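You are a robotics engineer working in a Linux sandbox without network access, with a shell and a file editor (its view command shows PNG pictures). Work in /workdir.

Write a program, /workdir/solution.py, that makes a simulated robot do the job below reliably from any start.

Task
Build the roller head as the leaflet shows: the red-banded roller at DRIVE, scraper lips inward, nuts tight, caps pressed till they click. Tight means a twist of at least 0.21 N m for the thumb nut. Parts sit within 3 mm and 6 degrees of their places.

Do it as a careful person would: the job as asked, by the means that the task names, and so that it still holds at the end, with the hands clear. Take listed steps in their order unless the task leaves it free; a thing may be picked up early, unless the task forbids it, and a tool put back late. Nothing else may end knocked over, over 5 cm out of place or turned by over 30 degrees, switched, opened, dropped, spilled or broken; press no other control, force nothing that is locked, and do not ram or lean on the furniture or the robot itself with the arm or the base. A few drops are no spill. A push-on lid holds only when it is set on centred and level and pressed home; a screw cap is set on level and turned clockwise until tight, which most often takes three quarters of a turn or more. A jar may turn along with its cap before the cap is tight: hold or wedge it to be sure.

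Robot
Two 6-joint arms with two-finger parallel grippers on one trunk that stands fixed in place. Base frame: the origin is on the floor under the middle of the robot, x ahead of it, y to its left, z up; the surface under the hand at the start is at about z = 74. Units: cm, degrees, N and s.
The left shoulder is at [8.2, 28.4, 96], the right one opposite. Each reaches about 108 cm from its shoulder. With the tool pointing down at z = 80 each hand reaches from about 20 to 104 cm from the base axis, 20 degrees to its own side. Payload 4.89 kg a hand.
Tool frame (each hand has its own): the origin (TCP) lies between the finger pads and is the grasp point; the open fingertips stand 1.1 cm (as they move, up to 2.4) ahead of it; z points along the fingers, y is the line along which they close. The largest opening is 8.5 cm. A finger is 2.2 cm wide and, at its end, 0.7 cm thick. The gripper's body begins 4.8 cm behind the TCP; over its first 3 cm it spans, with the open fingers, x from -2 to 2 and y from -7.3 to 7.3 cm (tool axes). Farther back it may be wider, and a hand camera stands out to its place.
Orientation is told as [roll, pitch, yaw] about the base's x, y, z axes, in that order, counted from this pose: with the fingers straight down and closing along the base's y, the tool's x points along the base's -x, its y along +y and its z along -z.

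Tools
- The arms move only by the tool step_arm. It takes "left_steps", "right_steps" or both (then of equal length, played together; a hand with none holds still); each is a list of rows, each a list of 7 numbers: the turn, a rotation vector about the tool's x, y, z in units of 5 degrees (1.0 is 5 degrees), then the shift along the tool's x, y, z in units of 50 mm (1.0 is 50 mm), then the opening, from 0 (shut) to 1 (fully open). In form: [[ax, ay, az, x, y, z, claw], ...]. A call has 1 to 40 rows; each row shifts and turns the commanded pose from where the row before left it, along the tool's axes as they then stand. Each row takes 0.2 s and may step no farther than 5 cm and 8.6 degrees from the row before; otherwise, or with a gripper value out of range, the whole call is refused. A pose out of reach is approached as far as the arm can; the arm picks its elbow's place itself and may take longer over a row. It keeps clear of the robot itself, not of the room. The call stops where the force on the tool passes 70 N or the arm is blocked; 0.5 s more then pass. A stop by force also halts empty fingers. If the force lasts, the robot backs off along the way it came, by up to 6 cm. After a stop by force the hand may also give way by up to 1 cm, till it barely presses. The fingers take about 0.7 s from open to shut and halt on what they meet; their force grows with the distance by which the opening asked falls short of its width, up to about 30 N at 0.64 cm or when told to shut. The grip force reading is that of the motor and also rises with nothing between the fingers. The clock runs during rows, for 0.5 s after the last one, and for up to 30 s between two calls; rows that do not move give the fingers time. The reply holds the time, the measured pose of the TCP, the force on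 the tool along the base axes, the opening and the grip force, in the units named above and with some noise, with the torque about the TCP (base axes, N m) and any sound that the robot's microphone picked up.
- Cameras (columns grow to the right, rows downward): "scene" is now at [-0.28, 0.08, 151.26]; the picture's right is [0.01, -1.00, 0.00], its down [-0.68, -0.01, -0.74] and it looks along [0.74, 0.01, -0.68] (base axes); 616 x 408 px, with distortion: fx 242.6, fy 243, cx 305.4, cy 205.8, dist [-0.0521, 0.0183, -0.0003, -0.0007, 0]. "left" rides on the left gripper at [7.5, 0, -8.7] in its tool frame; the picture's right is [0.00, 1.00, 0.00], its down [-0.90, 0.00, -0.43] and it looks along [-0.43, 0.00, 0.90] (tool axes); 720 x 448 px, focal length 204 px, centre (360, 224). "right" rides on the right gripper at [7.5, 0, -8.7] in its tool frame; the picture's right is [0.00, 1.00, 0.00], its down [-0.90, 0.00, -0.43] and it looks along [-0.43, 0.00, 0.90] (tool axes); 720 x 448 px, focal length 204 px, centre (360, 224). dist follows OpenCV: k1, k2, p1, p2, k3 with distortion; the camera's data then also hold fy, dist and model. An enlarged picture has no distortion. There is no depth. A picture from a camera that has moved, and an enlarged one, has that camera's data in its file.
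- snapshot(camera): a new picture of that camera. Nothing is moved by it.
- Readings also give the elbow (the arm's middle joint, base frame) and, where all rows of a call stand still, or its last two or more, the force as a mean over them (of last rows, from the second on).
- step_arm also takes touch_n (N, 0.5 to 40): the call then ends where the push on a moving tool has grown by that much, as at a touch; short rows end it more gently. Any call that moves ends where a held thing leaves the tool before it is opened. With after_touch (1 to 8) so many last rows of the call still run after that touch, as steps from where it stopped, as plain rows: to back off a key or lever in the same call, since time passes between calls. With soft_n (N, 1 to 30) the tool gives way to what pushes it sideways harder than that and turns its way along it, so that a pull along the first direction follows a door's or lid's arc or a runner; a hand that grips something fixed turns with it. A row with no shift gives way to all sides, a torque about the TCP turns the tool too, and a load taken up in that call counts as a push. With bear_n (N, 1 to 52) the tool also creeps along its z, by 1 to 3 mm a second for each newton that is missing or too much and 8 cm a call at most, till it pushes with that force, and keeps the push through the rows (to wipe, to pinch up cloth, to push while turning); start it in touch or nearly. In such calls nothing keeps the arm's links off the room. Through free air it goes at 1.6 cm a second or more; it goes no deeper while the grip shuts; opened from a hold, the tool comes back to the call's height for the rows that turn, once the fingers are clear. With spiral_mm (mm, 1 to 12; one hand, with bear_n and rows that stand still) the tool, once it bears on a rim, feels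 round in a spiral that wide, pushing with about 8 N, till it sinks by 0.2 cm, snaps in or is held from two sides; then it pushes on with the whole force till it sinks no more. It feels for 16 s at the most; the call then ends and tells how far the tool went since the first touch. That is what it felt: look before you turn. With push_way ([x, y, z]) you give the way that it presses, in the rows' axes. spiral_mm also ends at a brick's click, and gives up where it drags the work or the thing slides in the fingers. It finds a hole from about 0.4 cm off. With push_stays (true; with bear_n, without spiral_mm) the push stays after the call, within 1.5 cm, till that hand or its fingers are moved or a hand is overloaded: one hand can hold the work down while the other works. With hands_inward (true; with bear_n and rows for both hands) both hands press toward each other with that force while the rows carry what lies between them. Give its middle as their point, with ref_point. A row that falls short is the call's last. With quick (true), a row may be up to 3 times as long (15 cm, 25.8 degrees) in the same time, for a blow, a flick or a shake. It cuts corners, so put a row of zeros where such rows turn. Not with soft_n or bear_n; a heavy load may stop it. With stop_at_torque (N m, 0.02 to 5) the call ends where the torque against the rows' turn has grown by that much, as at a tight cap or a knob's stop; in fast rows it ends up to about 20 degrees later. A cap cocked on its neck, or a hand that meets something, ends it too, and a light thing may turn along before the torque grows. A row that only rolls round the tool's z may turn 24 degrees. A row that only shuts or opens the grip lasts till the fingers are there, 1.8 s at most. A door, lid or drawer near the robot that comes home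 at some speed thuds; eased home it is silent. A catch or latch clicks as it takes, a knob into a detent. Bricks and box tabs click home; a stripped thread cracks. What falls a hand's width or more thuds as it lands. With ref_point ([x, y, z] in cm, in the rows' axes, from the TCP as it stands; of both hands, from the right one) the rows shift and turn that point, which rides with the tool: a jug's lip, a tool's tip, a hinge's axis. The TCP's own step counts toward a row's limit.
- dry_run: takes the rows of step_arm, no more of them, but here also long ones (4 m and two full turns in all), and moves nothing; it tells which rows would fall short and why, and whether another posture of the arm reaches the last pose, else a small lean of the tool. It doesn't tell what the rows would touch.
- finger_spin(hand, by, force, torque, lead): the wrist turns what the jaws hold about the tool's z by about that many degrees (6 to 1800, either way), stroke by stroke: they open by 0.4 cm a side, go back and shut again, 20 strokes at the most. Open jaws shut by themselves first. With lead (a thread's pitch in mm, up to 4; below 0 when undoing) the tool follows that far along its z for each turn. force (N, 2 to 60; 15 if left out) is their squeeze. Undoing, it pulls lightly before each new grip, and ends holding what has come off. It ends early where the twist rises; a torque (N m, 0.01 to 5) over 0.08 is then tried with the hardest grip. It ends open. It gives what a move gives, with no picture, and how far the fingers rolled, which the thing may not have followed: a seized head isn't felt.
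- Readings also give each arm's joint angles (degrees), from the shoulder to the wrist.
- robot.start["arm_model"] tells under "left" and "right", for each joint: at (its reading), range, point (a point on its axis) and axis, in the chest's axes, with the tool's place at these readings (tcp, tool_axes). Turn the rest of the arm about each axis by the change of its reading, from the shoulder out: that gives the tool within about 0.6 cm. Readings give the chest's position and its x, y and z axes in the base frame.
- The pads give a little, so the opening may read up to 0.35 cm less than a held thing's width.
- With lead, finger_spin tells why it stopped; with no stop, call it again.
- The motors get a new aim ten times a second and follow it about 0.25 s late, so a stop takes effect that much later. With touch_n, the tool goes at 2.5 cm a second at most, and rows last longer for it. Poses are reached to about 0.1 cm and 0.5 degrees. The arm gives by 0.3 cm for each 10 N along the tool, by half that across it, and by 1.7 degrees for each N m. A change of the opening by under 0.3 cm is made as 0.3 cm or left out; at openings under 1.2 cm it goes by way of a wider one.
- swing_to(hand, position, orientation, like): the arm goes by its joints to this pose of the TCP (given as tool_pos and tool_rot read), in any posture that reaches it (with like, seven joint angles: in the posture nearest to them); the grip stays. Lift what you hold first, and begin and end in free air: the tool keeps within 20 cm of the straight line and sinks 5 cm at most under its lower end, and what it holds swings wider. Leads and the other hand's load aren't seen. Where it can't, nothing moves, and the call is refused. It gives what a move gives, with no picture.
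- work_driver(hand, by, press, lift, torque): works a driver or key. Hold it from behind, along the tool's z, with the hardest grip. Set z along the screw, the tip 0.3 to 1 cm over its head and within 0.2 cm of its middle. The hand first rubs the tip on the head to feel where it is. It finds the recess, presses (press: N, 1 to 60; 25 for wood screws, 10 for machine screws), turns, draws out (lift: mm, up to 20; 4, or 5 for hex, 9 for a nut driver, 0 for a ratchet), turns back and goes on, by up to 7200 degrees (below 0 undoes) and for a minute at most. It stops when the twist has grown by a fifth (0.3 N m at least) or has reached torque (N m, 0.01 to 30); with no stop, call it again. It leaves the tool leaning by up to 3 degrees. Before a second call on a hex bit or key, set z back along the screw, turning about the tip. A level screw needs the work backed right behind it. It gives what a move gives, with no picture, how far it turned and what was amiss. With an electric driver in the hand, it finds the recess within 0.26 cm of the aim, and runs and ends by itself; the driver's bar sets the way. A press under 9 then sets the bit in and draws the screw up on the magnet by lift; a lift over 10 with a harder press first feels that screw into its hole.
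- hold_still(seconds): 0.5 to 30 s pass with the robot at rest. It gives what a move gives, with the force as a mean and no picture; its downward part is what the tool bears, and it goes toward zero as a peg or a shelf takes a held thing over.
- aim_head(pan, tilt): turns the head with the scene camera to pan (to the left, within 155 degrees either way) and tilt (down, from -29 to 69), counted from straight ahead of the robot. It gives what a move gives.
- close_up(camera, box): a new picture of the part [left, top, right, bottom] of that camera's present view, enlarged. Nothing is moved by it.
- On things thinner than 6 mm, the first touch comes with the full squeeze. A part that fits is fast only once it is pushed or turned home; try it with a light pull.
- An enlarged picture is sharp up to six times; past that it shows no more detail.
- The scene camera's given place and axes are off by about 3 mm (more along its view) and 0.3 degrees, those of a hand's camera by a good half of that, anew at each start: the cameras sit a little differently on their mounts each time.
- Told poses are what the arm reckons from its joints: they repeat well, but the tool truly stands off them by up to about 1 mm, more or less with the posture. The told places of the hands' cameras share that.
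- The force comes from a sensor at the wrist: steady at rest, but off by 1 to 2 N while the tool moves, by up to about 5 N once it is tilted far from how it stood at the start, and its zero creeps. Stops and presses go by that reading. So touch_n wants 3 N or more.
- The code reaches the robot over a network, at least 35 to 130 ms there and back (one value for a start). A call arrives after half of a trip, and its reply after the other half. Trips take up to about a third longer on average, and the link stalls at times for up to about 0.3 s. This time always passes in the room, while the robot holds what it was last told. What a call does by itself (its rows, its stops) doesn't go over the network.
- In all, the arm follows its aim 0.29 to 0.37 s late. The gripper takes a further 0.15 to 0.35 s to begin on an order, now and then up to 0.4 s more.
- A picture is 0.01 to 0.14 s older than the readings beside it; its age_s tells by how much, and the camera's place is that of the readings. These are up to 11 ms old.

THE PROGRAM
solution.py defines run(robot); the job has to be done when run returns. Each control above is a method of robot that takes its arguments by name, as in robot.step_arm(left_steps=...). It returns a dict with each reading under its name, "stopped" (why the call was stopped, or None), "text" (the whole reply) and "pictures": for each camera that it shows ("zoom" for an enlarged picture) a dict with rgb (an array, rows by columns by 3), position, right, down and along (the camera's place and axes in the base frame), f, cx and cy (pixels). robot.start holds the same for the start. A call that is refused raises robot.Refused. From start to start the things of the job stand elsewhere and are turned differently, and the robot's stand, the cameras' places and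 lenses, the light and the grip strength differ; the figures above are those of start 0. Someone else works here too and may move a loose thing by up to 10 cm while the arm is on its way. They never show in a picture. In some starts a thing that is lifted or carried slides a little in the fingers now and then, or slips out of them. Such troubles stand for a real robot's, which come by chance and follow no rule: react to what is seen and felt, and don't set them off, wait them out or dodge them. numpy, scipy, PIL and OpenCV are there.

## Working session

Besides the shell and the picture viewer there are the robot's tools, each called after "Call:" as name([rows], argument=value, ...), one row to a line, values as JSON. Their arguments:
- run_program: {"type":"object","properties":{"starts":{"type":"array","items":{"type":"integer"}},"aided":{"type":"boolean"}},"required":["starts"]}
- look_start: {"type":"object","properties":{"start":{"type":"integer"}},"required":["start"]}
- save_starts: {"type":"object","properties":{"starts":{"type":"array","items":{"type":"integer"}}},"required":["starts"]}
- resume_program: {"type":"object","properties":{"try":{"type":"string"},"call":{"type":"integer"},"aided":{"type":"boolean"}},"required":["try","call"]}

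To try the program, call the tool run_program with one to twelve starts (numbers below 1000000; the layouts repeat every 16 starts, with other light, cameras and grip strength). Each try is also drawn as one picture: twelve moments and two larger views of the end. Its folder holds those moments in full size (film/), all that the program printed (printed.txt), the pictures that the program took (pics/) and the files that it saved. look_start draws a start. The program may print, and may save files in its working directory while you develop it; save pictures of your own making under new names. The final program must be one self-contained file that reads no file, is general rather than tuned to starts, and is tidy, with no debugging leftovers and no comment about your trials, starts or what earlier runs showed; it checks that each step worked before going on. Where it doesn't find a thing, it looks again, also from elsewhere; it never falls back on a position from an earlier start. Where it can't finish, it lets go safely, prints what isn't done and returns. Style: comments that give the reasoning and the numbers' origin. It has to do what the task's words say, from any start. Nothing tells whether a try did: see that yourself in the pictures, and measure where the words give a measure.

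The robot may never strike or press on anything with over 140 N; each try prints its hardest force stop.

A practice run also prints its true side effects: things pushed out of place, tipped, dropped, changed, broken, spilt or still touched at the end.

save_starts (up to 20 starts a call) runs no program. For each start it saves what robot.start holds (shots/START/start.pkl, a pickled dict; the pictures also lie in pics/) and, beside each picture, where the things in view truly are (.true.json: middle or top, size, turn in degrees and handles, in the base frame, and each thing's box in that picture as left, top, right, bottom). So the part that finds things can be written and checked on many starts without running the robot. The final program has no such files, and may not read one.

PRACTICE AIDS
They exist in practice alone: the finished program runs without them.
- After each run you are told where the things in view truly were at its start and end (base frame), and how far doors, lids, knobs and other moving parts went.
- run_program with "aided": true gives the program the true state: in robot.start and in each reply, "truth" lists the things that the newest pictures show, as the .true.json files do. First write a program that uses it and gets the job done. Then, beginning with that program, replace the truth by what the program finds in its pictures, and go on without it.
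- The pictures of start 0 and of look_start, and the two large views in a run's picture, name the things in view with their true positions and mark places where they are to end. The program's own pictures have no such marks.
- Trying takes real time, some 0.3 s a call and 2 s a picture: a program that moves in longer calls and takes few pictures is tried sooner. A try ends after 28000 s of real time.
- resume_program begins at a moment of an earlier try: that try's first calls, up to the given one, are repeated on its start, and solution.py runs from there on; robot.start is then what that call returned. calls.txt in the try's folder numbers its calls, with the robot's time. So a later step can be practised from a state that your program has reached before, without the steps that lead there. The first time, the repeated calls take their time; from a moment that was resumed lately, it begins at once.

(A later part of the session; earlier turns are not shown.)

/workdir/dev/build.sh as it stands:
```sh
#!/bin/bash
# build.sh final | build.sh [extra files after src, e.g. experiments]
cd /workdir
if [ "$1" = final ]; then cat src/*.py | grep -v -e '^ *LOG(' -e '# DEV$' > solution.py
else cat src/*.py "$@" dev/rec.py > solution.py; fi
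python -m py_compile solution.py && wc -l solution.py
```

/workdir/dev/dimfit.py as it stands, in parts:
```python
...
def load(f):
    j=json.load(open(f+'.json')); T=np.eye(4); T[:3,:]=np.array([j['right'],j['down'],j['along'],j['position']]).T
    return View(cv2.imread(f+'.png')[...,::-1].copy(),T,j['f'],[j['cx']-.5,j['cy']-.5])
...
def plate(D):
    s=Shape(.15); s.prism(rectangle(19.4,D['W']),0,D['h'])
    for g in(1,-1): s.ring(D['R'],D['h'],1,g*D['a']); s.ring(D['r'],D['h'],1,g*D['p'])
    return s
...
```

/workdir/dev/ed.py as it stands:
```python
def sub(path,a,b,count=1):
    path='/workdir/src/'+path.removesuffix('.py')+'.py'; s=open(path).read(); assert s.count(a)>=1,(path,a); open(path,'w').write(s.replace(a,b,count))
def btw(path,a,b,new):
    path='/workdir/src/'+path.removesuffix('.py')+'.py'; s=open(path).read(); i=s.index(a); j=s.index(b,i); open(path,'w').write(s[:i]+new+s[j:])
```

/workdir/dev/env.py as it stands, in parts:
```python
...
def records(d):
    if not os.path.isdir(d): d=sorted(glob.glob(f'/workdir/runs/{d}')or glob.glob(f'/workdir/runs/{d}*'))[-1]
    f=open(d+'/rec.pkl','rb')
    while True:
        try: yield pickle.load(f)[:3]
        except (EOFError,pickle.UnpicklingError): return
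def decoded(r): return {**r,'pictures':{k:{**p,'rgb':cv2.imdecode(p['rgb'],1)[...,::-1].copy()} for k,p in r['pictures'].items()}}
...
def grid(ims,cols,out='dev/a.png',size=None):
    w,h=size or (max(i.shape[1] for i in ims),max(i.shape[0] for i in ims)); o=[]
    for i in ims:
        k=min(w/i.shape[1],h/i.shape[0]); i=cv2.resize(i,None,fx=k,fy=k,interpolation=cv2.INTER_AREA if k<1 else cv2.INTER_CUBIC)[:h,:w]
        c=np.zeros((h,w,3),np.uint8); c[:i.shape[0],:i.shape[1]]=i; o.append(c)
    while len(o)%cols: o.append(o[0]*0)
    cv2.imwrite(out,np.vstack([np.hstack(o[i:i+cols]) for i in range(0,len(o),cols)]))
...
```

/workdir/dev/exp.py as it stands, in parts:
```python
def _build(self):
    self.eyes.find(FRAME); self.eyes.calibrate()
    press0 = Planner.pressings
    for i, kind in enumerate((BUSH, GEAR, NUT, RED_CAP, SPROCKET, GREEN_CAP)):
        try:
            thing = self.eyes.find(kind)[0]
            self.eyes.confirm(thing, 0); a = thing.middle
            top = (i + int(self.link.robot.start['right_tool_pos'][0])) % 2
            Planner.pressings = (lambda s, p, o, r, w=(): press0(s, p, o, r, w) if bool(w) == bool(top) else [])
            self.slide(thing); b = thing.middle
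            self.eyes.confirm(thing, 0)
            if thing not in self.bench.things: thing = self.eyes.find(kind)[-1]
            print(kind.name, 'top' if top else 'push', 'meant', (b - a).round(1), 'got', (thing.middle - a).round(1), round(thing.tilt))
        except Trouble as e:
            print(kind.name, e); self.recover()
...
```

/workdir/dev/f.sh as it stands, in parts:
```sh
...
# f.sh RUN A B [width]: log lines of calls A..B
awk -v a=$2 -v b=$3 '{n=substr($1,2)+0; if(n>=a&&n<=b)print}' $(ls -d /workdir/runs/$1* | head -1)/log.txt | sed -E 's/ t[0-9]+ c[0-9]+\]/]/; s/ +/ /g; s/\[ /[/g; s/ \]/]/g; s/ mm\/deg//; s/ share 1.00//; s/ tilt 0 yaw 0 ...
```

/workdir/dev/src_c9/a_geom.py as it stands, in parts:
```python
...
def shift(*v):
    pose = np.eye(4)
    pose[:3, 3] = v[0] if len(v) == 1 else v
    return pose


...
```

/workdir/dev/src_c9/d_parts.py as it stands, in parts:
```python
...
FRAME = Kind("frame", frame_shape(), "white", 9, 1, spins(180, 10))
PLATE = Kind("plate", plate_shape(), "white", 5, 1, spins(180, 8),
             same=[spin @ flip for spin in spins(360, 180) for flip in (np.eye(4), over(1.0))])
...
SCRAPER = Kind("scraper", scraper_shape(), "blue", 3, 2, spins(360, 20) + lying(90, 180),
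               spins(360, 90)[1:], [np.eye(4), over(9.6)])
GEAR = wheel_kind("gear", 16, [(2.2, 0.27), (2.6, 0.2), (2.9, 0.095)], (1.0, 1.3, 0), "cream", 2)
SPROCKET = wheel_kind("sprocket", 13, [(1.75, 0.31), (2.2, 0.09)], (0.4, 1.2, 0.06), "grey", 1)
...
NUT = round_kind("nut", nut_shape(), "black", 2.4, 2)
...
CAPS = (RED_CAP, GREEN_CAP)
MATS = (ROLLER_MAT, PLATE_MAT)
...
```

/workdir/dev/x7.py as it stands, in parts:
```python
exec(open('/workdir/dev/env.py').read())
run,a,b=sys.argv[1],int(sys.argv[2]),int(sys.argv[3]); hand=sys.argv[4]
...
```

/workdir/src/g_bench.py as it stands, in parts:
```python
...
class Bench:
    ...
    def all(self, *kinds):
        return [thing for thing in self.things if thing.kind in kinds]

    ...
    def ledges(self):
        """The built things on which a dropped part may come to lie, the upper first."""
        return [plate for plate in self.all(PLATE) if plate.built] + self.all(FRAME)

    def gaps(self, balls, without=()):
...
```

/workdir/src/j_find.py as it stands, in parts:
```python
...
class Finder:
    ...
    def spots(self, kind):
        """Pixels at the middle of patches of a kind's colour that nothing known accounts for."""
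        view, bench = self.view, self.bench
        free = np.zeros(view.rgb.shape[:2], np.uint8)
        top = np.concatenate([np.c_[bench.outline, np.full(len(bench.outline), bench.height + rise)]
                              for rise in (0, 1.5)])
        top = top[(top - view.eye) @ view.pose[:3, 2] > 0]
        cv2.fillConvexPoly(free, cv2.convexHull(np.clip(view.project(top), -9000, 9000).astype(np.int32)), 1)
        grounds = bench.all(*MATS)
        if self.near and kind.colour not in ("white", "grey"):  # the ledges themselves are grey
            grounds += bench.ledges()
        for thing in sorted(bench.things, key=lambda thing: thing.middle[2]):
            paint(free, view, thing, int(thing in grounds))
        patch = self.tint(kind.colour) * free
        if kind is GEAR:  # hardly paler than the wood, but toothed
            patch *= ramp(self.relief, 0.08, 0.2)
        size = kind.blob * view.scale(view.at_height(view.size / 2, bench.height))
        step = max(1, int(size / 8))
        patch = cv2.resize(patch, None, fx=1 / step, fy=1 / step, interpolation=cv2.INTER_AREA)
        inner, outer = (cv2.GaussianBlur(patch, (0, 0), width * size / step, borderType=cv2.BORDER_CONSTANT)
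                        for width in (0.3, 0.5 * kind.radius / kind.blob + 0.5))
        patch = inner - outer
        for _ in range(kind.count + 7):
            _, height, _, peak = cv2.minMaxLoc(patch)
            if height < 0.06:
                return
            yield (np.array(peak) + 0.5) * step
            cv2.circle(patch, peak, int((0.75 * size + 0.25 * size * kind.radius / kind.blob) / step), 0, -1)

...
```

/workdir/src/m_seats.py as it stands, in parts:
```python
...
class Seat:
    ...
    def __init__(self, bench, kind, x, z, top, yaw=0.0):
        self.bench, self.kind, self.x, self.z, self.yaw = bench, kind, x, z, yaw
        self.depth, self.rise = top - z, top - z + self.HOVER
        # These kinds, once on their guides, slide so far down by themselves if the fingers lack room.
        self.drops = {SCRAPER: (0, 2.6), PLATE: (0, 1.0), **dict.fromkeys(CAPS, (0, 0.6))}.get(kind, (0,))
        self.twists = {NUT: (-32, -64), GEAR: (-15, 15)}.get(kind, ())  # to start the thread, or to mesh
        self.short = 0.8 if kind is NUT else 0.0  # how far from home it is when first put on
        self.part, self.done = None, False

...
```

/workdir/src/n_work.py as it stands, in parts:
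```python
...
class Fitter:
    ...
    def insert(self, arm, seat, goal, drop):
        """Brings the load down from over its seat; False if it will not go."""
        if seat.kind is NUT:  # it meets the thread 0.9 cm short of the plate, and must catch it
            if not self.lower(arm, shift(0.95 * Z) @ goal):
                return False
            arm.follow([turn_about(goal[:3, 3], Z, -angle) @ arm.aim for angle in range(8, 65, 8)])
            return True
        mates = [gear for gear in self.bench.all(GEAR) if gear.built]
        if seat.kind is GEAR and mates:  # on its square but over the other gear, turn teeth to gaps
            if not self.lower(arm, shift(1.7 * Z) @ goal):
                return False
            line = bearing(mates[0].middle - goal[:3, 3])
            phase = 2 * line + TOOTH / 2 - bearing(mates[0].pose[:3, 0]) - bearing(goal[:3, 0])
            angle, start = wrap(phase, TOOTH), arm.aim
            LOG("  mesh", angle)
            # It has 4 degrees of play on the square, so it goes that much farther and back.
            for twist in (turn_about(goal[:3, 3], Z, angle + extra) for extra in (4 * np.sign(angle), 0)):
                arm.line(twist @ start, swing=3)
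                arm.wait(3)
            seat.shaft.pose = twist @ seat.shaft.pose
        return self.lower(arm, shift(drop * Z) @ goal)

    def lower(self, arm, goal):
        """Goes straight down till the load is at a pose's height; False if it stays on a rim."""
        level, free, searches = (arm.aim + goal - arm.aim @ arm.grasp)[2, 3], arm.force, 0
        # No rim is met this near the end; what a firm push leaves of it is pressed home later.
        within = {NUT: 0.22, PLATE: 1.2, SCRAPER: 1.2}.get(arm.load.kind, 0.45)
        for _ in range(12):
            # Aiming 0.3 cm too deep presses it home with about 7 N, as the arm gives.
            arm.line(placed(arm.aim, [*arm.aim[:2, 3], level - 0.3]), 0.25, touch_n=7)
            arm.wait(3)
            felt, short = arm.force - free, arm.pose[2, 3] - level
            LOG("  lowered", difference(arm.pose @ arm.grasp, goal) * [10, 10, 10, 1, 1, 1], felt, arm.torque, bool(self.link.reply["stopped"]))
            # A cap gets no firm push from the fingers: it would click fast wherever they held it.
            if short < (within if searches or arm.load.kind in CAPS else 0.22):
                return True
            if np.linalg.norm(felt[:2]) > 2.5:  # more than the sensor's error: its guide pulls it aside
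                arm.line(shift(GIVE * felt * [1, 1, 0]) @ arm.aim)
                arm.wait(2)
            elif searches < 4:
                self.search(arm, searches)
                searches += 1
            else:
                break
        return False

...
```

View /workdir/dev/a.png

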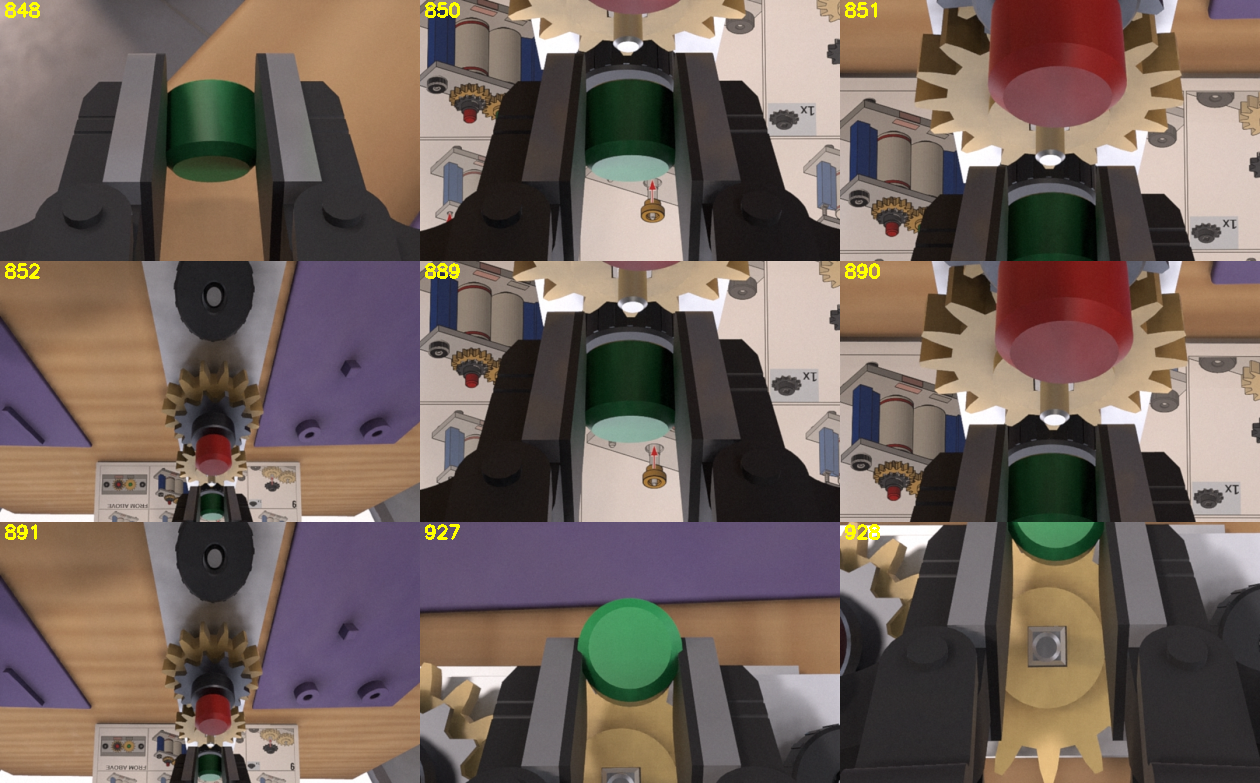

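Call:
run_program(starts=[1006,1010,240,241,243,244,245,246], aided=true)

```text
start 1006: the program ran to its end; ended at 2107 s after 1109 calls; force stops 0; side effects: none; picture: runs/034_start1006/film.png
truly, at the start (base frame, cm): roller head frame middle [81.6, -0.6, 81.3], turned -178.0 degrees; bronze bush middle [90.7, 37.3, 74.9], turned -160.0 degrees; bronze bush middle [81.6, 37.8, 74.9], turned -76.0 degrees; bronze bush middle [77.2, -13.5, 74.9], turned -155.0 degrees; bronze bush middle [96.2, -9.6, 74.9], turned 62.0 degrees; idle roller middle [102.6, 28.3, 81.5], turned -75.0 degrees; roller scraper middle [81.1, 30.3, 79.6], turned -103.0 degrees; nylon gear middle [79.0, -55.0, 74.7], turned -127.0 degrees; drive roller middle [89.3, 11.7, 83.0], turned 109.0 degrees; roller scraper middle [85.4, 18.9, 79.6], turned -81.0 degrees; nylon gear middle [83.7, -35.0, 75.5], turned -90.0 degrees; bearing plate middle [93.7, -34.5, 76.3], turned -90.0 degrees; chain sprocket middle [91.5, -17.2, 74.7], turned 159.0 degrees; thumb nut middle [68.7, -9.1, 74.8], turned -118.0 degrees; green shaft cap middle [70.9, -38.0, 74.9], turned 55.0 degrees; thumb nut middle [68.0, -33.8, 74.8], turned 66.0 degrees
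truly, at the end (base frame, cm): roller head frame middle [81.7, -0.6, 81.3], turned -178.0 degrees; bronze bush middle [84.2, -0.5, 87.1], turned 0.0 degrees; bronze bush middle [79.1, -0.7, 87.1], turned -89.0 degrees; bronze bush middle [79.1, -0.7, 76.1], turned -137.0 degrees; bronze bush middle [84.2, -0.5, 76.1], turned 78.0 degrees; idle roller middle [84.2, -0.5, 82.9], turned -73.0 degrees; roller scraper middle [88.8, -0.5, 81.0], turned -178.0 degrees; nylon gear middle [79.1, -0.7, 88.7], turned -69.0 degrees; drive roller middle [79.1, -0.7, 83.6], turned 109.0 degrees; roller scraper middle [74.5, -0.8, 81.0], turned 1.0 degrees; nylon gear middle [84.2, -0.6, 88.7], turned -73.0 degrees; bearing plate middle [81.7, -0.6, 86.7], turned -178.0 degrees; chain sprocket middle [79.1, -0.8, 90.1], turned -160.0 degrees; thumb nut middle [73.7, -0.8, 88.0], turned -142.0 degrees; green shaft cap middle [82.2, -0.5, 89.9], turned 152.0 degrees; thumb nut middle [89.7, -0.4, 88.0], turned 98.0 degrees
Setback: the green cap at the IDLE end is not in its place.
Setback: no green cap is to be seen.
Setback: no green cap is to be seen.
Setback: no green cap is to be seen.
Not done: green cap at the IDLE end.

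start 1010: the program ran to its end; ended at 1331 s after 746 calls; force stops 0; side effects: none; picture: runs/034_start1010/film.png
truly, at the start (base frame, cm): roller head frame middle [76.6, 0.1, 81.3], turned 151.0 degrees; bronze bush middle [77.2, 37.0, 75.7], turned -96.0 degrees; bronze bush middle [98.4, 30.7, 74.9], turned -111.0 degrees; bronze bush middle [76.4, 21.1, 75.7], turned -143.0 degrees; bronze bush middle [64.2, 32.9, 74.9], turned 7.0 degrees; idle roller middle [95.7, 41.6, 81.5], turned -109.0 degrees; roller scraper middle [79.3, 44.4, 78.8], turned 22.0 degrees; nylon gear middle [89.3, -51.1, 74.7], turned 154.0 degrees; drive roller middle [97.2, 15.6, 76.5], turned -173.0 degrees; roller scraper middle [75.7, 31.3, 79.6], turned 89.0 degrees; nylon gear middle [78.2, -34.4, 75.5], turned -11.0 degrees; bearing plate middle [88.7, -29.5, 76.3], turned -90.0 degrees; chain sprocket middle [69.5, -40.0, 75.5], turned 9.0 degrees; thumb nut middle [72.8, -12.2, 74.8], turned 37.0 degrees; green shaft cap middle [64.0, -30.7, 74.7], turned 102.0 degrees; thumb nut middle [62.6, -22.7, 74.8], turned -53.0 degrees
truly, at the end (base frame, cm): roller head frame middle [76.6, 0.1, 81.3], turned 151.0 degrees; bronze bush middle [74.3, 1.4, 87.1], turned -100.0 degrees; bronze bush middle [78.8, -1.2, 87.1], turned -140.0 degrees; bronze bush middle [74.3, 1.3, 76.1], turned -172.0 degrees; bronze bush middle [78.8, -1.2, 76.1], turned 24.0 degrees; idle roller middle [78.8, -1.2, 82.9], turned -133.0 degrees; roller scraper middle [82.9, -3.3, 81.0], turned 151.0 degrees; nylon gear middle [74.3, 1.4, 88.7], turned 130.0 degrees; drive roller middle [74.3, 1.4, 83.6], turned 129.0 degrees; roller scraper middle [70.4, 3.5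, 81.0], turned -29.0 degrees; nylon gear middle [78.8, -1.2, 88.7], turned -44.0 degrees; bearing plate middle [76.6, 0.1, 86.7], turned -29.0 degrees; chain sprocket middle [74.3, 1.4, 90.1], turned 39.0 degrees; thumb nut middle [69.6, 3.9, 88.0], turned 12.0 degrees; green shaft cap middle [78.8, -1.2, 90.2], turned 89.0 degrees; thumb nut middle [83.6, -3.8, 88.0], turned -62.0 degrees
The roller head is built.

start 240: the program ran to its end; ended at 1316 s after 718 calls; force stops 0; side effects: none; picture: runs/034_start240/film.png
truly, at the start (base frame, cm): roller head frame middle [83.6, 3.6, 81.3], turned -92.0 degrees; bronze bush middle [74.9, 47.8, 74.9], turned -94.0 degrees; bronze bush middle [76.9, 16.8, 74.9], turned -173.0 degrees; bronze bush middle [78.1, 38.8, 75.7], turned 80.0 degrees; bronze bush middle [69.4, 28.9, 74.9], turned -98.0 degrees; idle roller middle [90.1, 44.8, 82.3], turned 27.0 degrees; roller scraper middle [84.2, 39.6, 79.6], turned -90.0 degrees; nylon gear middle [70.9, 4.6, 74.7], turned 125.0 degrees; drive roller middle [101.7, 35.9, 82.2], turned 124.0 degrees; roller scraper middle [83.8, 34.2, 79.6], turned 28.0 degrees; nylon gear middle [85.2, -25.8, 75.5], turned -80.0 degrees; bearing plate middle [93.7, -24.5, 76.3], turned -90.0 degrees; chain sprocket middle [83.8, -44.3, 74.7], turned 35.0 degrees; thumb nut middle [78.7, -14.6, 75.6], turned -32.0 degrees; green shaft cap middle [68.8, -24.3, 74.7], turned 66.0 degrees; thumb nut middle [75.5, -5.0, 74.8], turned 2.0 degrees
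truly, at the end (base frame, cm): roller head frame middle [83.6, 3.6, 81.3], turned -92.0 degrees; bronze bush middle [83.5, 1.0, 87.1], turned 175.0 degrees; bronze bush middle [83.7, 6.2, 76.1], turned 154.0 degrees; bronze bush middle [83.7, 6.2, 87.1], turned 123.0 degrees; bronze bush middle [83.5, 1.0, 76.1], turned -129.0 degrees; idle roller middle [83.7, 6.2, 82.9], turned -16.0 degrees; roller scraper middle [83.3, -3.5, 81.0], turned 88.0 degrees; nylon gear middle [83.7, 6.2, 88.7], turned 74.0 degrees; drive roller middle [83.5, 1.0, 83.6], turned 112.0 degrees; roller scraper middle [83.9, 10.8, 81.0], turned -92.0 degrees; nylon gear middle [83.5, 1.0, 88.7], turned 23.0 degrees; bearing plate middle [83.6, 3.6, 86.7], turned -92.0 degrees; chain sprocket middle [83.5, 1.1, 90.1], turned 112.0 degrees; thumb nut middle [83.2, -4.4, 88.0], turned -59.0 degrees; green shaft cap middle [83.7, 6.2, 90.3], turned 80.0 degrees; thumb nut middle [83.9, 11.6, 88.0], turned -43.0 degrees
The roller head is built.

start 241: the program ran to its end; ended at 1800 s after 967 calls; force stops 0; side effects: none; picture: runs/034_start241/film.png
truly, at the start (base frame, cm): roller head frame middle [77.1, -2.5, 81.3], turned -168.0 degrees; bronze bush middle [68.7, 46.4, 74.9], turned 46.0 degrees; bronze bush middle [88.2, 44.3, 74.9], turned 21.0 degrees; bronze bush middle [85.1, 49.7, 74.9], turned -127.0 degrees; bronze bush middle [83.8, 18.6, 75.7], turned -75.0 degrees; idle roller middle [92.6, 45.1, 76.7], turned -14.0 degrees; roller scraper middle [78.6, 34.9, 79.6], turned 79.0 degrees; nylon gear middle [102.5, -34.0, 74.7], turned 97.0 degrees; drive roller middle [98.7, 27.7, 82.2], turned 30.0 degrees; roller scraper middle [80.0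, 22.6, 79.6], turned -92.0 degrees; nylon gear middle [78.7, -30.0, 75.5], turned -90.0 degrees; bearing plate middle [88.7, -29.5, 76.3], turned -90.0 degrees; chain sprocket middle [64.4, -39.7, 74.7], turned -51.0 degrees; thumb nut middle [75.1, -12.7, 74.8], turned 138.0 degrees; green shaft cap middle [71.9, -29.3, 75.5], turned -45.0 degrees; thumb nut middle [65.8, -28.3, 74.8], turned 56.0 degrees
truly, at the end (base frame, cm): roller head frame middle [77.1, -2.5, 81.3], turned -168.0 degrees; bronze bush middle [79.6, -2.0, 76.1], turned -2.0 degrees; bronze bush middle [79.7, -2.0, 87.1], turned 88.0 degrees; bronze bush middle [74.6, -3.0, 87.1], turned -160.0 degrees; bronze bush middle [74.6, -3.0, 76.1], turned -48.0 degrees; idle roller middle [79.6, -2.0, 82.9], turned -79.0 degrees; roller scraper middle [84.0, -1.1, 81.0], turned -168.0 degrees; nylon gear middle [74.6, -3.0, 88.7], turned 113.0 degrees; drive roller middle [74.6, -3.0, 83.6], turned 22.0 degrees; roller scraper middle [70.1, -4.0, 81.0], turned 11.0 degrees; nylon gear middle [79.6, -2.0, 88.7], turned -78.0 degrees; bearing plate middle [77.1, -2.5, 86.7], turned 12.0 degrees; chain sprocket middle [74.6, -3.0, 90.1], turned -69.0 degrees; thumb nut middle [69.3, -4.1, 88.0], turned 95.0 degrees; green shaft cap middle [79.6, -2.0, 90.2], turned -34.0 degrees; thumb nut middle [84.9, -0.9, 88.0], turned 89.0 degrees
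Setback: the bush slipped out of the fingers.
Setback: the bush slipped out of the fingers.
The roller head is built.

start 243: the program ran to its end; ended at 1520 s after 839 calls; force stops 0; side effects: none; picture: runs/034_start243/film.png
truly, at the start (base frame, cm): roller head frame middle [80.7, -12.8, 81.3], turned -176.0 degrees; bronze bush middle [64.3, -1.0, 74.9], turned 52.0 degrees; bronze bush middle [76.2, 5.5, 75.7], turned -68.0 degrees; bronze bush middle [73.1, 18.9, 75.7], turned 120.0 degrees; bronze bush middle [80.3, 32.2, 74.9], turned 101.0 degrees; idle roller middle [97.4, 16.9, 81.5], turned 180.0 degrees; roller scraper middle [85.4, 28.5, 79.6], turned -78.0 degrees; nylon gear middle [92.5, -24.2, 75.1], turned 115.0 degrees; drive roller middle [93.0, -7.0, 76.5], turned -166.0 degrees; roller scraper middle [84.5, 13.1, 79.6], turned 113.0 degrees; nylon gear middle [81.0, -40.9, 75.5], turned -75.0 degrees; bearing plate middle [88.7, -39.5, 76.3], turned -90.0 degrees; chain sprocket middle [83.9, -55.3, 74.7], turned 160.0 degrees; thumb nut middle [65.3, -21.4, 74.8], turned 174.0 degrees; green shaft cap middle [73.5, -41.1, 75.5], turned 18.0 degrees; thumb nut middle [64.5, -32.2, 74.8], turned -66.0 degrees
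truly, at the end (base frame, cm): roller head frame middle [80.7, -12.7, 81.3], turned -176.0 degrees; bronze bush middle [78.1, -12.9, 76.1], turned 54.0 degrees; bronze bush middle [83.3, -12.6, 76.1], turned -51.0 degrees; bronze bush middle [83.3, -12.6, 87.1], turned 94.0 degrees; bronze bush middle [78.1, -12.9, 87.1], turned 61.0 degrees; idle roller middle [83.3, -12.6, 82.9], turned 170.0 degrees; roller scraper middle [87.8, -12.3, 81.0], turned -176.0 degrees; nylon gear middle [83.3, -12.5, 88.7], turned 80.0 degrees; drive roller middle [78.1, -13.0, 83.6], turned 52.0 degrees; roller scraper middle [73.6, -13.2, 81.0], turned 4.0 degrees; nylon gear middle [78.1, -12.9, 88.7], turned -37.0 degrees; bearing plate middle [80.7, -12.7, 86.7], turned 4.0 degrees; chain sprocket middle [78.1, -12.9, 90.1], turned -129.0 degrees; thumb nut middle [72.7, -13.2, 88.0], turned 170.0 degrees; green shaft cap middle [83.3, -12.6, 90.2], turned 38.0 degrees; thumb nut middle [88.7, -12.2, 88.0], turned -66.0 degrees
Setback: the bush is no longer where it was.
The roller head is built.

start 244: the program ran to its end; ended at 1454 s after 855 calls; force stops 0; side effects: none; picture: runs/034_start244/film.png
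truly, at the start (base frame, cm): roller head frame middle [82.3, -7.7, 81.3], turned 0.0 degrees; bronze bush middle [67.2, -5.7, 74.9], turned 14.0 degrees; bronze bush middle [66.2, 0.8, 74.9], turned 10.0 degrees; bronze bush middle [89.2, 2.9, 74.9], turned 155.0 degrees; bronze bush middle [86.9, 30.9, 75.7], turned -68.0 degrees; idle roller middle [96.8, 20.7, 81.5], turned -135.0 degrees; roller scraper middle [78.5, 28.9, 79.6], turned -113.0 degrees; nylon gear middle [85.7, -18.2, 74.7], turned 115.0 degrees; drive roller middle [89.2, 13.5, 83.2], turned -90.0 degrees; roller scraper middle [81.1, 13.4, 79.6], turned 128.0 degrees; nylon gear middle [78.7, -40.0, 75.5], turned -90.0 degrees; bearing plate middle [88.7, -39.5, 76.3], turned -90.0 degrees; chain sprocket middle [67.6, -18.4, 74.7], turned 58.0 degrees; thumb nut middle [63.4, -26.4, 74.8], turned -128.0 degrees; green shaft cap middle [68.3, -45.6, 75.5], turned -73.0 degrees; thumb nut middle [64.4, -38.8, 74.8], turned -113.0 degrees
truly, at the end (base frame, cm): roller head frame middle [82.3, -7.7, 81.3], turned 0.0 degrees; bronze bush middle [79.7, -7.7, 76.1], turned 14.0 degrees; bronze bush middle [84.8, -7.7, 76.1], turned 31.0 degrees; idle roller middle [79.7, -7.7, 82.9], turned -149.0 degrees; roller scraper middle [89.4, -7.7, 81.0], turned -178.0 degrees; nylon gear middle [79.7, -7.7, 88.7], turned 121.0 degrees; drive roller middle [84.8, -7.7, 83.6], turned -109.0 degrees; roller scraper middle [75.1, -7.7, 81.0], turned 0.0 degrees; nylon gear middle [84.8, -7.7, 88.7], turned -110.0 degrees; bearing plate middle [82.2, -7.7, 86.7], turned 0.0 degrees; chain sprocket middle [84.8, -7.7, 90.1], turned 71.0 degrees; thumb nut middle [74.3, -7.7, 88.0], turned -139.0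 degrees; green shaft cap middle [79.7, -7.7, 90.2], turned -43.0 degrees; thumb nut middle [90.3, -7.6, 88.0], turned -94.0 degrees; red shaft cap middle [84.8, -7.7, 91.6], turned 170.0 degrees
Setback: the bush slipped out of the fingers.
The roller head is built.

start 245: the program ran to its end; ended at 1395 s after 789 calls; force stops 0; side effects: none; picture: runs/034_start245/film.png
truly, at the start (base frame, cm): roller head frame middle [79.0, 8.8, 81.3], turned 73.0 degrees; bronze bush middle [70.7, 56.6, 74.9], turned -60.0 degrees; bronze bush middle [92.6, 14.0, 74.9], turned -142.0 degrees; bronze bush middle [67.4, 19.2, 74.9], turned 8.0 degrees; idle roller middle [92.8, 47.5, 82.3], turned -90.0 degrees; roller scraper middle [83.0, 47.4, 79.6], turned -84.0 degrees; nylon gear middle [92.6, -0.9, 74.7], turned -80.0 degrees; drive roller middle [101.4, 38.9, 76.5], turned -65.0 degrees; roller scraper middle [76.5, 43.1, 79.6], turned 23.0 degrees; nylon gear middle [80.9, -22.1, 75.5], turned -92.0 degrees; bearing plate middle [90.9, -22.0, 76.3], turned -92.0 degrees; chain sprocket middle [82.6, -32.3, 75.5], turned 104.0 degrees; thumb nut middle [65.0, -7.3, 74.8], turned -170.0 degrees; green shaft cap middle [74.4, -22.4, 75.5], turned 0.0 degrees; thumb nut middle [70.2, -18.7, 75.6], turned 162.0 degrees; red shaft cap middle [75.0, -33.2, 75.5], turned 169.0 degrees
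truly, at the end (base frame, cm): roller head frame middle [79.0, 8.8, 81.3], turned 73.0 degrees; bronze bush middle [78.2, 6.3, 76.1], turned 8.0 degrees; idle roller middle [78.2, 6.3, 82.9], turned -107.0 degrees; roller scraper middle [81.0, 15.7, 81.0], turned -107.0 degrees; nylon gear middle [78.2, 6.3, 88.7], turned -17.0 degrees; drive roller middle [79.7, 11.3, 83.6], turned -120.0 degrees; roller scraper middle [76.9, 2.0, 81.0], turned 73.0 degrees; nylon gear middle [79.7, 11.3, 88.7], turned -28.0 degrees; bearing plate middle [79.0, 8.7, 86.7], turned -107.0 degrees; chain sprocket middle [79.7, 11.3, 90.1], turned 150.0 degrees; thumb nut middle [76.7, 1.1, 88.0], turned 173.0 degrees; green shaft cap middle [78.2, 6.3, 90.2], turned -92.0 degrees; thumb nut middle [81.3, 16.5, 88.0], turned 103.0 degrees; red shaft cap middle [79.7, 11.3, 91.6], turned 109.0 degrees
Setback: the bush slipped out of the fingers.
The roller head is built.

start 246: the program ran to its end; ended at 1696 s after 1034 calls; force stops 0; side effects: none; picture: runs/034_start246/film.png
truly, at the start (base frame, cm): roller head frame middle [90.1, -8.2, 81.3], turned -59.0 degrees; bronze bush middle [98.0, 38.4, 74.9], turned 14.0 degrees; bronze bush middle [69.1, 12.1, 74.9], turned 22.0 degrees; bronze bush middle [70.5, 19.9, 74.9], turned 93.0 degrees; idle roller middle [94.2, 29.0, 82.5], turned -90.0 degrees; roller scraper middle [82.6, 36.4, 79.6], turned 59.0 degrees; nylon gear middle [74.9, 2.9, 74.7], turned -130.0 degrees; drive roller middle [103.6, 25.8, 82.2], turned -93.0 degrees; roller scraper middle [84.2, 18.6, 79.6], turned -90.0 degrees; nylon gear middle [84.7, -31.5, 75.5], turned 33.0 degrees; bearing plate middle [93.7, -34.5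, 76.3], turned -90.0 degrees; chain sprocket middle [86.7, -49.7, 74.7], turned 90.0 degrees; thumb nut middle [74.7, -8.7, 74.8], turned 98.0 degrees; green shaft cap middle [76.3, -37.2, 75.5], turned -169.0 degrees; thumb nut middle [76.9, -28.1, 75.6], turned -48.0 degrees; red shaft cap middle [69.1, -44.8, 74.7], turned -155.0 degrees
truly, at the end (base frame, cm): roller head frame middle [90.1, -8.2, 81.3], turned -59.0 degrees; bronze bush middle [88.7, -6.0, 87.1], turned -60.0 degrees; bronze bush middle [91.4, -10.4, 76.1], turned 11.0 degrees; bronze bush middle [88.7, -5.9, 76.1], turned 141.0 degrees; idle roller middle [88.7, -5.9, 82.9], turned -119.0 degrees; roller scraper middle [93.7, -14.3, 81.0], turned 121.0 degrees; nylon gear middle [88.7, -5.9, 88.7], turned 151.0 degrees; drive roller middle [91.4, -10.4, 83.6], turned -122.0 degrees; roller scraper middle [86.5, -2.1, 81.0], turned -59.0 degrees; nylon gear middle [91.4, -10.4, 88.7], turned -33.0 degrees; bearing plate middle [90.0, -8.2, 86.7], turned 121.0 degrees; chain sprocket middle [91.4, -10.4, 90.1], turned 58.0 degrees; thumb nut middle [86.0, -1.3, 88.0], turned 102.0 degrees; green shaft cap middle [88.7, -5.9, 90.2], turned -138.0 degrees; thumb nut middle [94.2, -15.0, 88.0], turned -27.0 degrees; red shaft cap middle [91.4, -10.4, 91.6], turned -128.0 degrees
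The roller head is built.
```

```bash
cd /workdir && n=$(grep -n "MOVE green" runs/034_start1006/log.txt | head -1 | cut -d: -f1); sed -n "$n,\$p" runs/034_start1006/log.txt | grep -v -E '^\[[0-9]+ t[0-9]+ c[0-9]+\] *$' | sed -E 's/ t[0-9]+ c[0-9]+//; s/ +/ /g' | cut -c1-190 | head -50
```

```text
[818] MOVE green cap right green cap at the IDLE end 10.4 lean 60
[821] review green cap [ 68.56 -36.55 74.77] tilt 90 yaw -33 score 0.62 share 1.00 colour 0.98 worth 3.7 moved [-0.07 0.11 -0.08]
[822] measure green cap score 0.76 share 1.00 mm/deg [-0.01 0.08 -1.02 -3.12 -2.56 0.18]
[824] settle [-0.08 0.41 0.34 -0.17 0.08 -0.16]
[826] at [-0.43 0.02 0.03 -0.13 0.19 -0.08]
[827] gripped 1.75 1.8 [ 1.31 -3.78 -0.49] 38.6
[829] measure green cap score 0.77 share 0.65 mm/deg [ 0.02 -0.27 0.16 0.42 0.3 -0.48]
[831] measure green cap score 0.72 share 0.65 mm/deg [ 0.33 -0.01 -0.1 -0.06 -0.28 0. ]
[833] measure frame score 0.47 share 0.72 mm/deg [-0.11 1.04 -0.03 0.13 0.13 -0.1 ]
[833] measure frame score 0.00 share 0.00 mm/deg [ 0. 0. 0. -0. -0. -0.]
[833] measure idle roller score 0.58 share 0.07 mm/deg [ 0.03 0.1 -0.02 -0.23 -0.18 -9.35]
[835] measure green cap score 0.72 share 0.65 mm/deg [-0.05 0.02 0.03 0.09 -0.04 0. ]
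[836] settle [-1.01 0.62 -0.07 0.16 -0.02 0.06]
[837] settle [-0.01 -0.48 -0.07 0.16 -0.02 0.06]
[839] lowered [ 0.2 -0.21 1.73 0.16 -0.02 0.06] [0.12 0.51 0.65] [-0.24 0.26 -0.11] False
[842] measure green cap score 0.27 share 1.00 mm/deg [-1.56 0.93 8.19 0.56 -1.51 0.03]
[842] measure green cap score 0.35 share 1.00 mm/deg [-2.81 -0.02 3.84 -0.44 3.11 -0.01]
[842] measure green cap score 0.35 share 1.00 mm/deg [-1.78 0.67 -1.69 1.27 2.99 0. ]
[842] TROUBLE the green cap at the IDLE end is not in its place 
[852] frame frame [81.6 -0.66 75.46] tilt 1 yaw -178 score 0.67 share 0.94 colour 0.72 worth 114.4 [0.07 0. 0.02]
[852] review green cap [88.51 1.44 88.06] tilt 90 yaw 30 score 0.63 share 0.98 colour 0.00 worth 2.0 moved [ 4.47 1.89 -2.15]
[855] measure frame score 0.61 share 0.97 mm/deg [ 1.29 0.12 -0.19 0.1 0.01 0.34]
[856] CHECKPOINT
[865] frame frame [81.62 -0.66 75.44] tilt 1 yaw -179 score 0.66 share 1.00 colour 0.72 worth 116.0 [-0.04 -0.01 0.02]
[933] TROUBLE no green cap is to be seen 
[942] frame frame [81.62 -0.66 75.44] tilt 1 yaw -178 score 0.65 share 1.00 colour 0.72 worth 115.5 [-0.05 -0.01 0.02]
[944] measure frame score 0.71 share 1.00 mm/deg [-0.32 0.43 -0.01 0.03 0.02 0.04]
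[945] CHECKPOINT
[954] frame frame [81.62 -0.65 75.44] tilt 1 yaw -178 score 0.65 share 1.00 colour 0.72 worth 115.3 [-0.01 -0.05 0.02]
[1021] TROUBLE no green cap is to be seen 
[1030] frame frame [81.62 -0.66 75.44] tilt 1 yaw -178 score 0.65 share 1.00 colour 0.72 worth 115.3 [-0.02 -0.05 0.02]
[1032] measure frame score 0.63 share 1.00 mm/deg [ 0.14 -0.12 -0.22 0.06 0. -0.1 ]
[1033] CHECKPOINT
[1042] frame frame [81.64 -0.65 75.42] tilt 1 yaw -178 score 0.65 share 1.00 colour 0.72 worth 116.0 [-0.01 -0.03 0.03]
[1108] TROUBLE no green cap is to be seen 
[1109] end
```

```bash
cd /workdir && export OPENBLAS_NUM_THREADS=1 && sed -n 40,80p dev/env.py && cat > /tmp/v.py <<'EOF'
exec(open('/workdir/dev/env.py').read())
R=list(records('034_start1006'))
ims=[]
for n in (829,831,832,835,842,855):
    name,kw,r=R[n]; r=decoded(r)
    for p in r['pictures'].values():
        im=p['rgb'][...,::-1].copy(); cv2.putText(im,str(n),(4,26),0,1,(0,255,255),2); ims.append(im)
for n in range(834,843):
    name,kw,r=R[n]
    print(n,name,r.get('right_tool_pos'),r.get('right_tool_rot'),r.get('right_opening'),r.get('right_contact_force'),r.get('heard'),r.get('stopped'))
grid(ims,3,size=(420,261))
EOF
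python /tmp/v.py
```

```text
    return b,[Arm(link,h,b) for h in HANDS]

def pics(d,first,last=None):
    if not os.path.isdir(d): d=sorted(glob.glob(f'/workdir/runs/{d}')or glob.glob(f'/workdir/runs/{d}*'))[-1]
    f=open(d+'/rec.pkl','rb'); out=[]
    while True:
        try: name,kw,r,n=pickle.load(f)
        except (EOFError,pickle.UnpicklingError): return out
        if (n in first if last is None else first<=n<=last):
            for k,p in r['pictures'].items():
                if k=='zoom' or name!='close_up' and last is None:
                    im=cv2.imdecode(p['rgb'],1); cv2.putText(im,f'{n} {k}',(5,22),0,.8,(0,255,255),2); out.append(im)
class _Robot:
    class Refused(Exception): pass
class _U(pickle.Unpickler):
    def persistent_load(s, i):
        return ROBOT if i == 'robot' else BYNAME[i[5:]] if i.startswith('kind:') else globals()[i[6:]]
ROBOT=_Robot()
def loadck(run,n):
    F,ROBOT.start=_U(open(sorted(glob.glob(f'/workdir/runs/{run}/ck/{n}.pkl')or glob.glob(f'/workdir/runs/{run}*/ck/{n}.pkl'))[-1],'rb')).load()
    for t in F.bench.things: t.__dict__.setdefault('failed',[]); t.__dict__.setdefault('slid',[])
    return F
def setpose(F,run,n):
    f=open(sorted(glob.glob(f'/workdir/runs/{run}*'))[-1]+'/rec.pkl','rb')
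    while True:
        name,kw,r,k=pickle.load(f)
        if k>n: break
        if 't' in r: F.link.reply=r
    for a in F.arms: a.aim=a.pose
def recs(d):
    d=sorted(glob.glob(f'/workdir/runs/{d}')or glob.glob(f'/workdir/runs/{d}*'))[-1]; f=open(d+'/rec.pkl','rb')
    while True:
        try: yield pickle.load(f)
        except (EOFError,pickle.UnpicklingError): return
def viewat(F,run,n):
    for name,kw,r,k in recs(run):
        if k>n: break
        if 't' in r: F.link.reply=r
        if k==n:
            arm=[a for a in F.arms if a.hand==kw['camera']][0]; p=decoded(r)['pictures']['zoom']; whole=arm.view(arm.pose)
            return View(p['rgb'],whole.pose,p['f'],(p['cx']-.5,p['cy']-.5),whole.blockers)
834 step_arm [82.3, -0.42, 93.48] [-0.9, -30.6, 1.7] 1.75 [2.4, 2.0, 0.2] None None
835 close_up None None None None None None
836 step_arm [82.3, -0.42, 93.48] [-0.9, -30.6, 1.7] 1.75 [2.6, 1.8, 0.2] None None
837 step_arm [82.4, -0.53, 93.48] [-0.9, -30.6, 1.7] 1.75 [2.5, 1.5, 0.2] None None
838 step_arm [82.42, -0.51, 92.16] [-0.9, -30.7, 1.7] 1.75 [2.6, 2.0, 1.1] None stopped in row 8 (right hand): the force on the tool changed by as much as was asked; the commanded pose now lies on the row's line, as far along as the tool got
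839 step_arm [82.42, -0.51, 92.16] [-0.9, -30.6, 1.7] 1.75 [2.7, 1.9, 0.7] None None
840 step_arm [82.44, -0.53, 92.12] [-0.9, -30.6, 1.7] 2.93 [2.6, 1.9, -0.1] None None
841 step_arm [80.61, -0.47, 95.08] [-0.9, -30.6, 1.7] 2.93 [1.8, 1.7, 0.0] None None
842 close_up None None None None None None
```

View /workdir/dev/a.png

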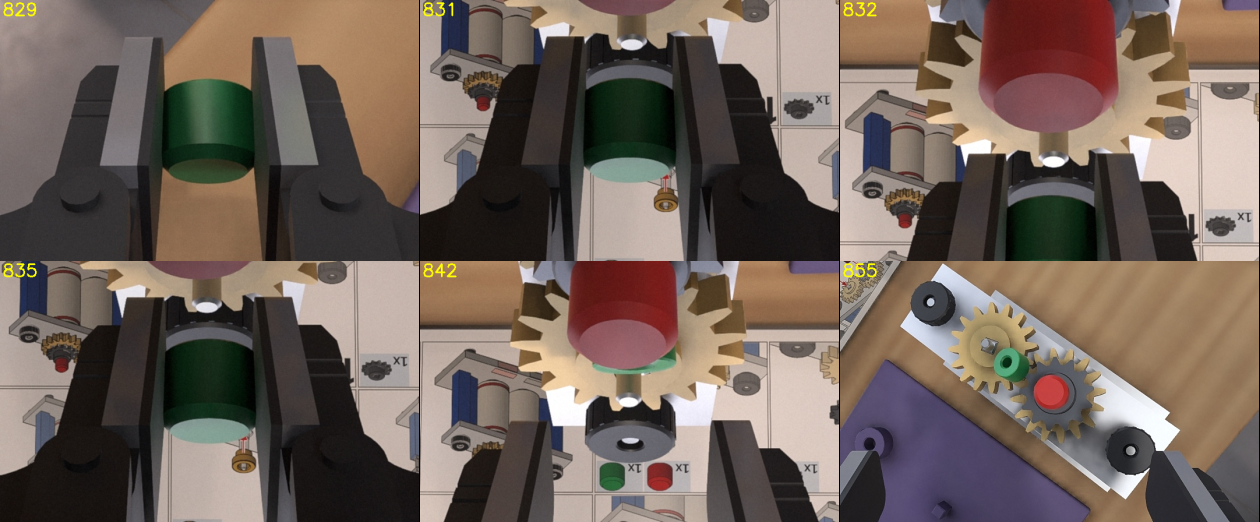

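```bash
cd /workdir && sed -n 1,110p src/c_shape.py; grep -n "ledges" src/*.py; grep -h -A0 "lowered" runs/03[04]*/log.txt | wc -l; for r in runs/02[679]* runs/030* runs/034*; do awk '/MOVE (red|green) cap/{f=1} /MOVE (nut|gear|spro|bush)/{f=0} f&&/lowered/{print}' $r/log.txt; done | sed -E 's/.*lowered \[ *//; s/\]//g; s/\[//g' | awk '{printf "%s/%s ", $3, $9}'
```

```text
# ---------------------------------------------------------------------------
# Shapes: the edges that a camera sees, and the solids that hide or get in the way
# ---------------------------------------------------------------------------

class Drum:
    """A solid cylinder along z."""

    def __init__(self, radius, low, high, x=0.0, y=0.0):
        self.radius, self.low, self.high, self.at = radius, low, high, np.array([x, y])

    def side_distance(self, xy):
        return np.hypot(xy[..., 0] - self.at[0], xy[..., 1] - self.at[1]) - self.radius

    def side_span(self, xy, ray, skin):
        xy = xy - self.at
        a = np.maximum((ray * ray).sum(-1), 1e-12)
        b = (xy * ray).sum(-1) / a
        root = b * b - ((xy * xy).sum(-1) - (self.radius - skin) ** 2) / a
        half = np.sqrt(np.maximum(root, 0))
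        return -b - half, np.where(root > 0, half - b, -np.inf)

    def outline(self):
        return self.at + self.radius * circle(16)[:, :2]


class Prism:
    """A convex outline, given counterclockwise, drawn out along z."""

    def __init__(self, corners, low, high):
        self.corners, self.low, self.high = np.array(corners, float), low, high
        sides = unit(np.roll(self.corners, -1, 0) - self.corners)
        self.normals = np.stack([sides[:, 1], -sides[:, 0]], 1)
        self.reach = (self.normals * self.corners).sum(1)

    def side_distance(self, xy):
        beyond = xy @ self.normals.T - self.reach
        if len(self.reach) == 4:  # near enough for the corners of boxes
            outside = np.linalg.norm(np.maximum(beyond, 0), axis=-1)
            return np.where(outside > 0, outside, beyond.max(-1))
        return beyond.max(-1)

    def side_span(self, xy, ray, skin):
        rate = ray @ self.normals.T
        rate = np.where(abs(rate) < 1e-9, 1e-9, rate)
        at = (self.reach - skin - xy @ self.normals.T) / rate
        return np.where(rate < 0, at, -np.inf).max(-1), np.where(rate > 0, at, np.inf).min(-1)

    def outline(self):
        return self.corners


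def rectangle(length, width, x=0.0, y=0.0):
    return np.array([[1, 1], [-1, 1], [-1, -1], [1, -1]]) * [length / 2, width / 2] + [x, y]


class Shape:
    """Edge samples and convex solids, both in the thing's own axes."""

    def __init__(self, spacing=0.12):
        self.spacing = spacing
        self.edges = np.zeros((0, 4, 3))  # point, tangent and the normals of the two faces
        self.limbs = []  # drums whose outline depends on the viewpoint
        self.bores = []  # circles at the foot of a hole's chamfer, with the height of its mouth
        self.solids = []
        self.bulk = []  # solids that get in the way but hide little, such as a ring of teeth

    def _add(self, *columns):
        self.edges = np.concatenate([self.edges, np.stack(np.broadcast_arrays(*columns), 1)])

    def line(self, a, b, face, other=None):
        a, b = np.array(a, float), np.array(b, float)
        count = max(2, int(np.linalg.norm(b - a) / self.spacing))
        along = (np.arange(count)[:, None] + 0.7) / (count + 0.4)
        self._add(a + along * (b - a), unit(b - a), face, face if other is None else other)

    def ring(self, radius, z, facing, x=0.0, y=0.0, outer=False):
        """A circle on the face that looks up (facing 1), down (-1) or neither way (0)."""
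        out = circle(max(12, int(2 * np.pi * radius / self.spacing)))
        face = facing * Z if facing else out
        self._add(radius * out + [x, y, z], np.cross(Z, out), face, out if outer else face)

    def bore(self, radius, z, facing, mouth):
        self.bores.append((radius, z, facing, mouth))

    def loop(self, corners, z, facing, outer=False):
        for a, b in zip(corners, np.roll(corners, -1, 0)):
            side = np.cross(unit([*(b - a), 0]), Z)
            self.line([*a, z], [*b, z], facing * Z, side if outer else None)

    def drum(self, radius, low, high, x=0.0, y=0.0, bevel=(0, 0)):
        """A cylinder; bevel gives the chamfer at each end, or None where it joins a wider part."""
        ends = [low + (bevel[0] or 0), high - (bevel[1] or 0)]
        self.limbs.append(Drum(radius, *ends, x, y))
        self.solids.append(self.limbs[-1])
        for end, z, chamfer, facing in zip(ends, (low, high), bevel, (-1, 1)):
            self.ring(radius, end, 0 if chamfer is None else facing, x, y, outer=True)
            if chamfer:
                self.ring(radius - chamfer, z, facing, x, y)
                self.solids.append(Drum(radius - chamfer, min(z, end), max(z, end), x, y))

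    def prism(self, corners, low, high, solid=True):
        self.loop(corners, low, -1, outer=True)
        self.loop(corners, high, 1, outer=True)
        sides = np.cross(unit(np.c_[np.roll(corners, -1, 0) - corners, 0 * corners[:, 0]]), Z)
        for corner, after, before in zip(corners, sides, np.roll(sides, 1, 0)):
            self.line([*corner, low], [*corner, high], after, before)
        if solid:
            self.solids.append(Prism(corners, low, high))

    def distance(self, points):
src/g_bench.py:136:    def ledges(self):
src/j_find.py:97:        if self.near and kind.colour not in ("white", "grey"):  # the ledges themselves are grey
src/j_find.py:98:            grounds += bench.ledges()
src/j_find.py:125:        for ledge in self.bench.ledges()[::-1] if kind in PARTS else ():
src/j_find.py:252:        taken = [thing.gaps(core[:, None]) < 0.3 * (thing not in self.bench.ledges()) for thing in others]
561
1.88/1.04 1.85/1.14 2.06/1.21 1.91/0.98 2.01/1.42 1.94/1.05 2.58/0.92 1.09/9.72 2.28/1.41 1.98/9.51 2.12/1.11 1.5/1.15 1.48/1.57 1.67/0.89 2.28/0.63 1.89/8.08 2.09/1.15 1.85/1.2 0.24/4.64 0.62/5.78 1.02/6.18 0.35/5.03 0.79/1.11 -0.11/1.18 0.86/6.11 0.75/4.9 1.25/1.23 0.86/4.83 0.9/6.27 1.35/6.36 0.69/5.2 -3.13/0.18 0.61/6.83 0.37/6.51 0.4/5.21 0.25/5.38 0.22/5.91 0.23/5.31 0.46/5.97 0.31/6.25 0.58/5.72 -0.06/6.17 0.84/0.92 0.14/6.1 2.52/0.59 -0.27/5.45 0.68/5.7 0.43/5.75 0.56/5.62 0.51/0.87 0.4/5.05 0.38/5.37 0.5/1.38 -0.23/4.68 0.46/4.38 -0.1/3.65 0.8/6.25 0.45/6.07 0.82/1.22 0.92/6.27 0.74/4.01 0.26/6.38 -0.24/3.79 -0.03/4.91 0.52/1.63 1.73/0.65 0.46/5.54 0.16/5.41 0.52/5.73 -0.13/5.87 0.41/6.46 0.58/1.15 0.61/6.57 1.09/6.32 0.58/6.49 -1.71/3.6 0.14/4.86 0.67/5.74 0.85/6.63 0.24/5.24 
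```

```bash
cd /workdir && cat > /tmp/e.py <<'EOF'
exec(open('/workdir/dev/ed.py').read())
sub('g_bench','''        return [plate for plate in self.all(PLATE) if plate.built] + self.all(FRAME)
''','''        flat = [thing for kind in (SPROCKET, GEAR, PLATE) for thing in self.all(kind) if thing.built]
        return flat + self.all(FRAME)
''')
sub('j_find','''        grounds = bench.all(*MATS)
        if self.near and kind.colour not in ("white", "grey"):  # the ledges themselves are grey
            grounds += bench.ledges()
''','''        grounds = bench.all(*MATS)
        if self.near:  # on a ledge of its own tint, a part makes no patch
            alike = ("white", "grey") if kind.colour in ("white", "grey") else (kind.colour,)
            grounds += [ledge for ledge in bench.ledges() if ledge.kind.colour not in alike]
''')
sub('n_work','''        return self.lower(arm, shift(drop * Z) @ goal)

    def lower(self, arm, goal):
        """Goes straight down till the load is at a pose's height; False if it stays on a rim."""
''','''        return self.lower(arm, shift(drop * Z) @ goal, seat.depth - drop)

    def lower(self, arm, goal, lead=np.inf):
        """Goes straight down till the load is at a pose's height; False if it stays on a rim.

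        lead tells how far down its guide that is.
        """
''')
sub('n_work','''        within = {NUT: 0.22, PLATE: 1.2, SCRAPER: 1.2}.get(arm.load.kind, 0.45)
''','''        within = {NUT: 0.22, PLATE: 1.2, SCRAPER: 1.2}.get(arm.load.kind, 0.45)
        within = min(within, lead - 0.25)  # a part is not held by its guide till the chamfers have passed
''')
sub('m_seats','''**dict.fromkeys(CAPS, (0, 0.6))}.get(kind, (0,))
''','''**dict.fromkeys(CAPS, (0, 0.5))}.get(kind, (0,))
''')
EOF
python /tmp/e.py && dev/build.sh && echo "034_start1006 856" > dev/resume.txt
```

```text
2963 solution.py
```

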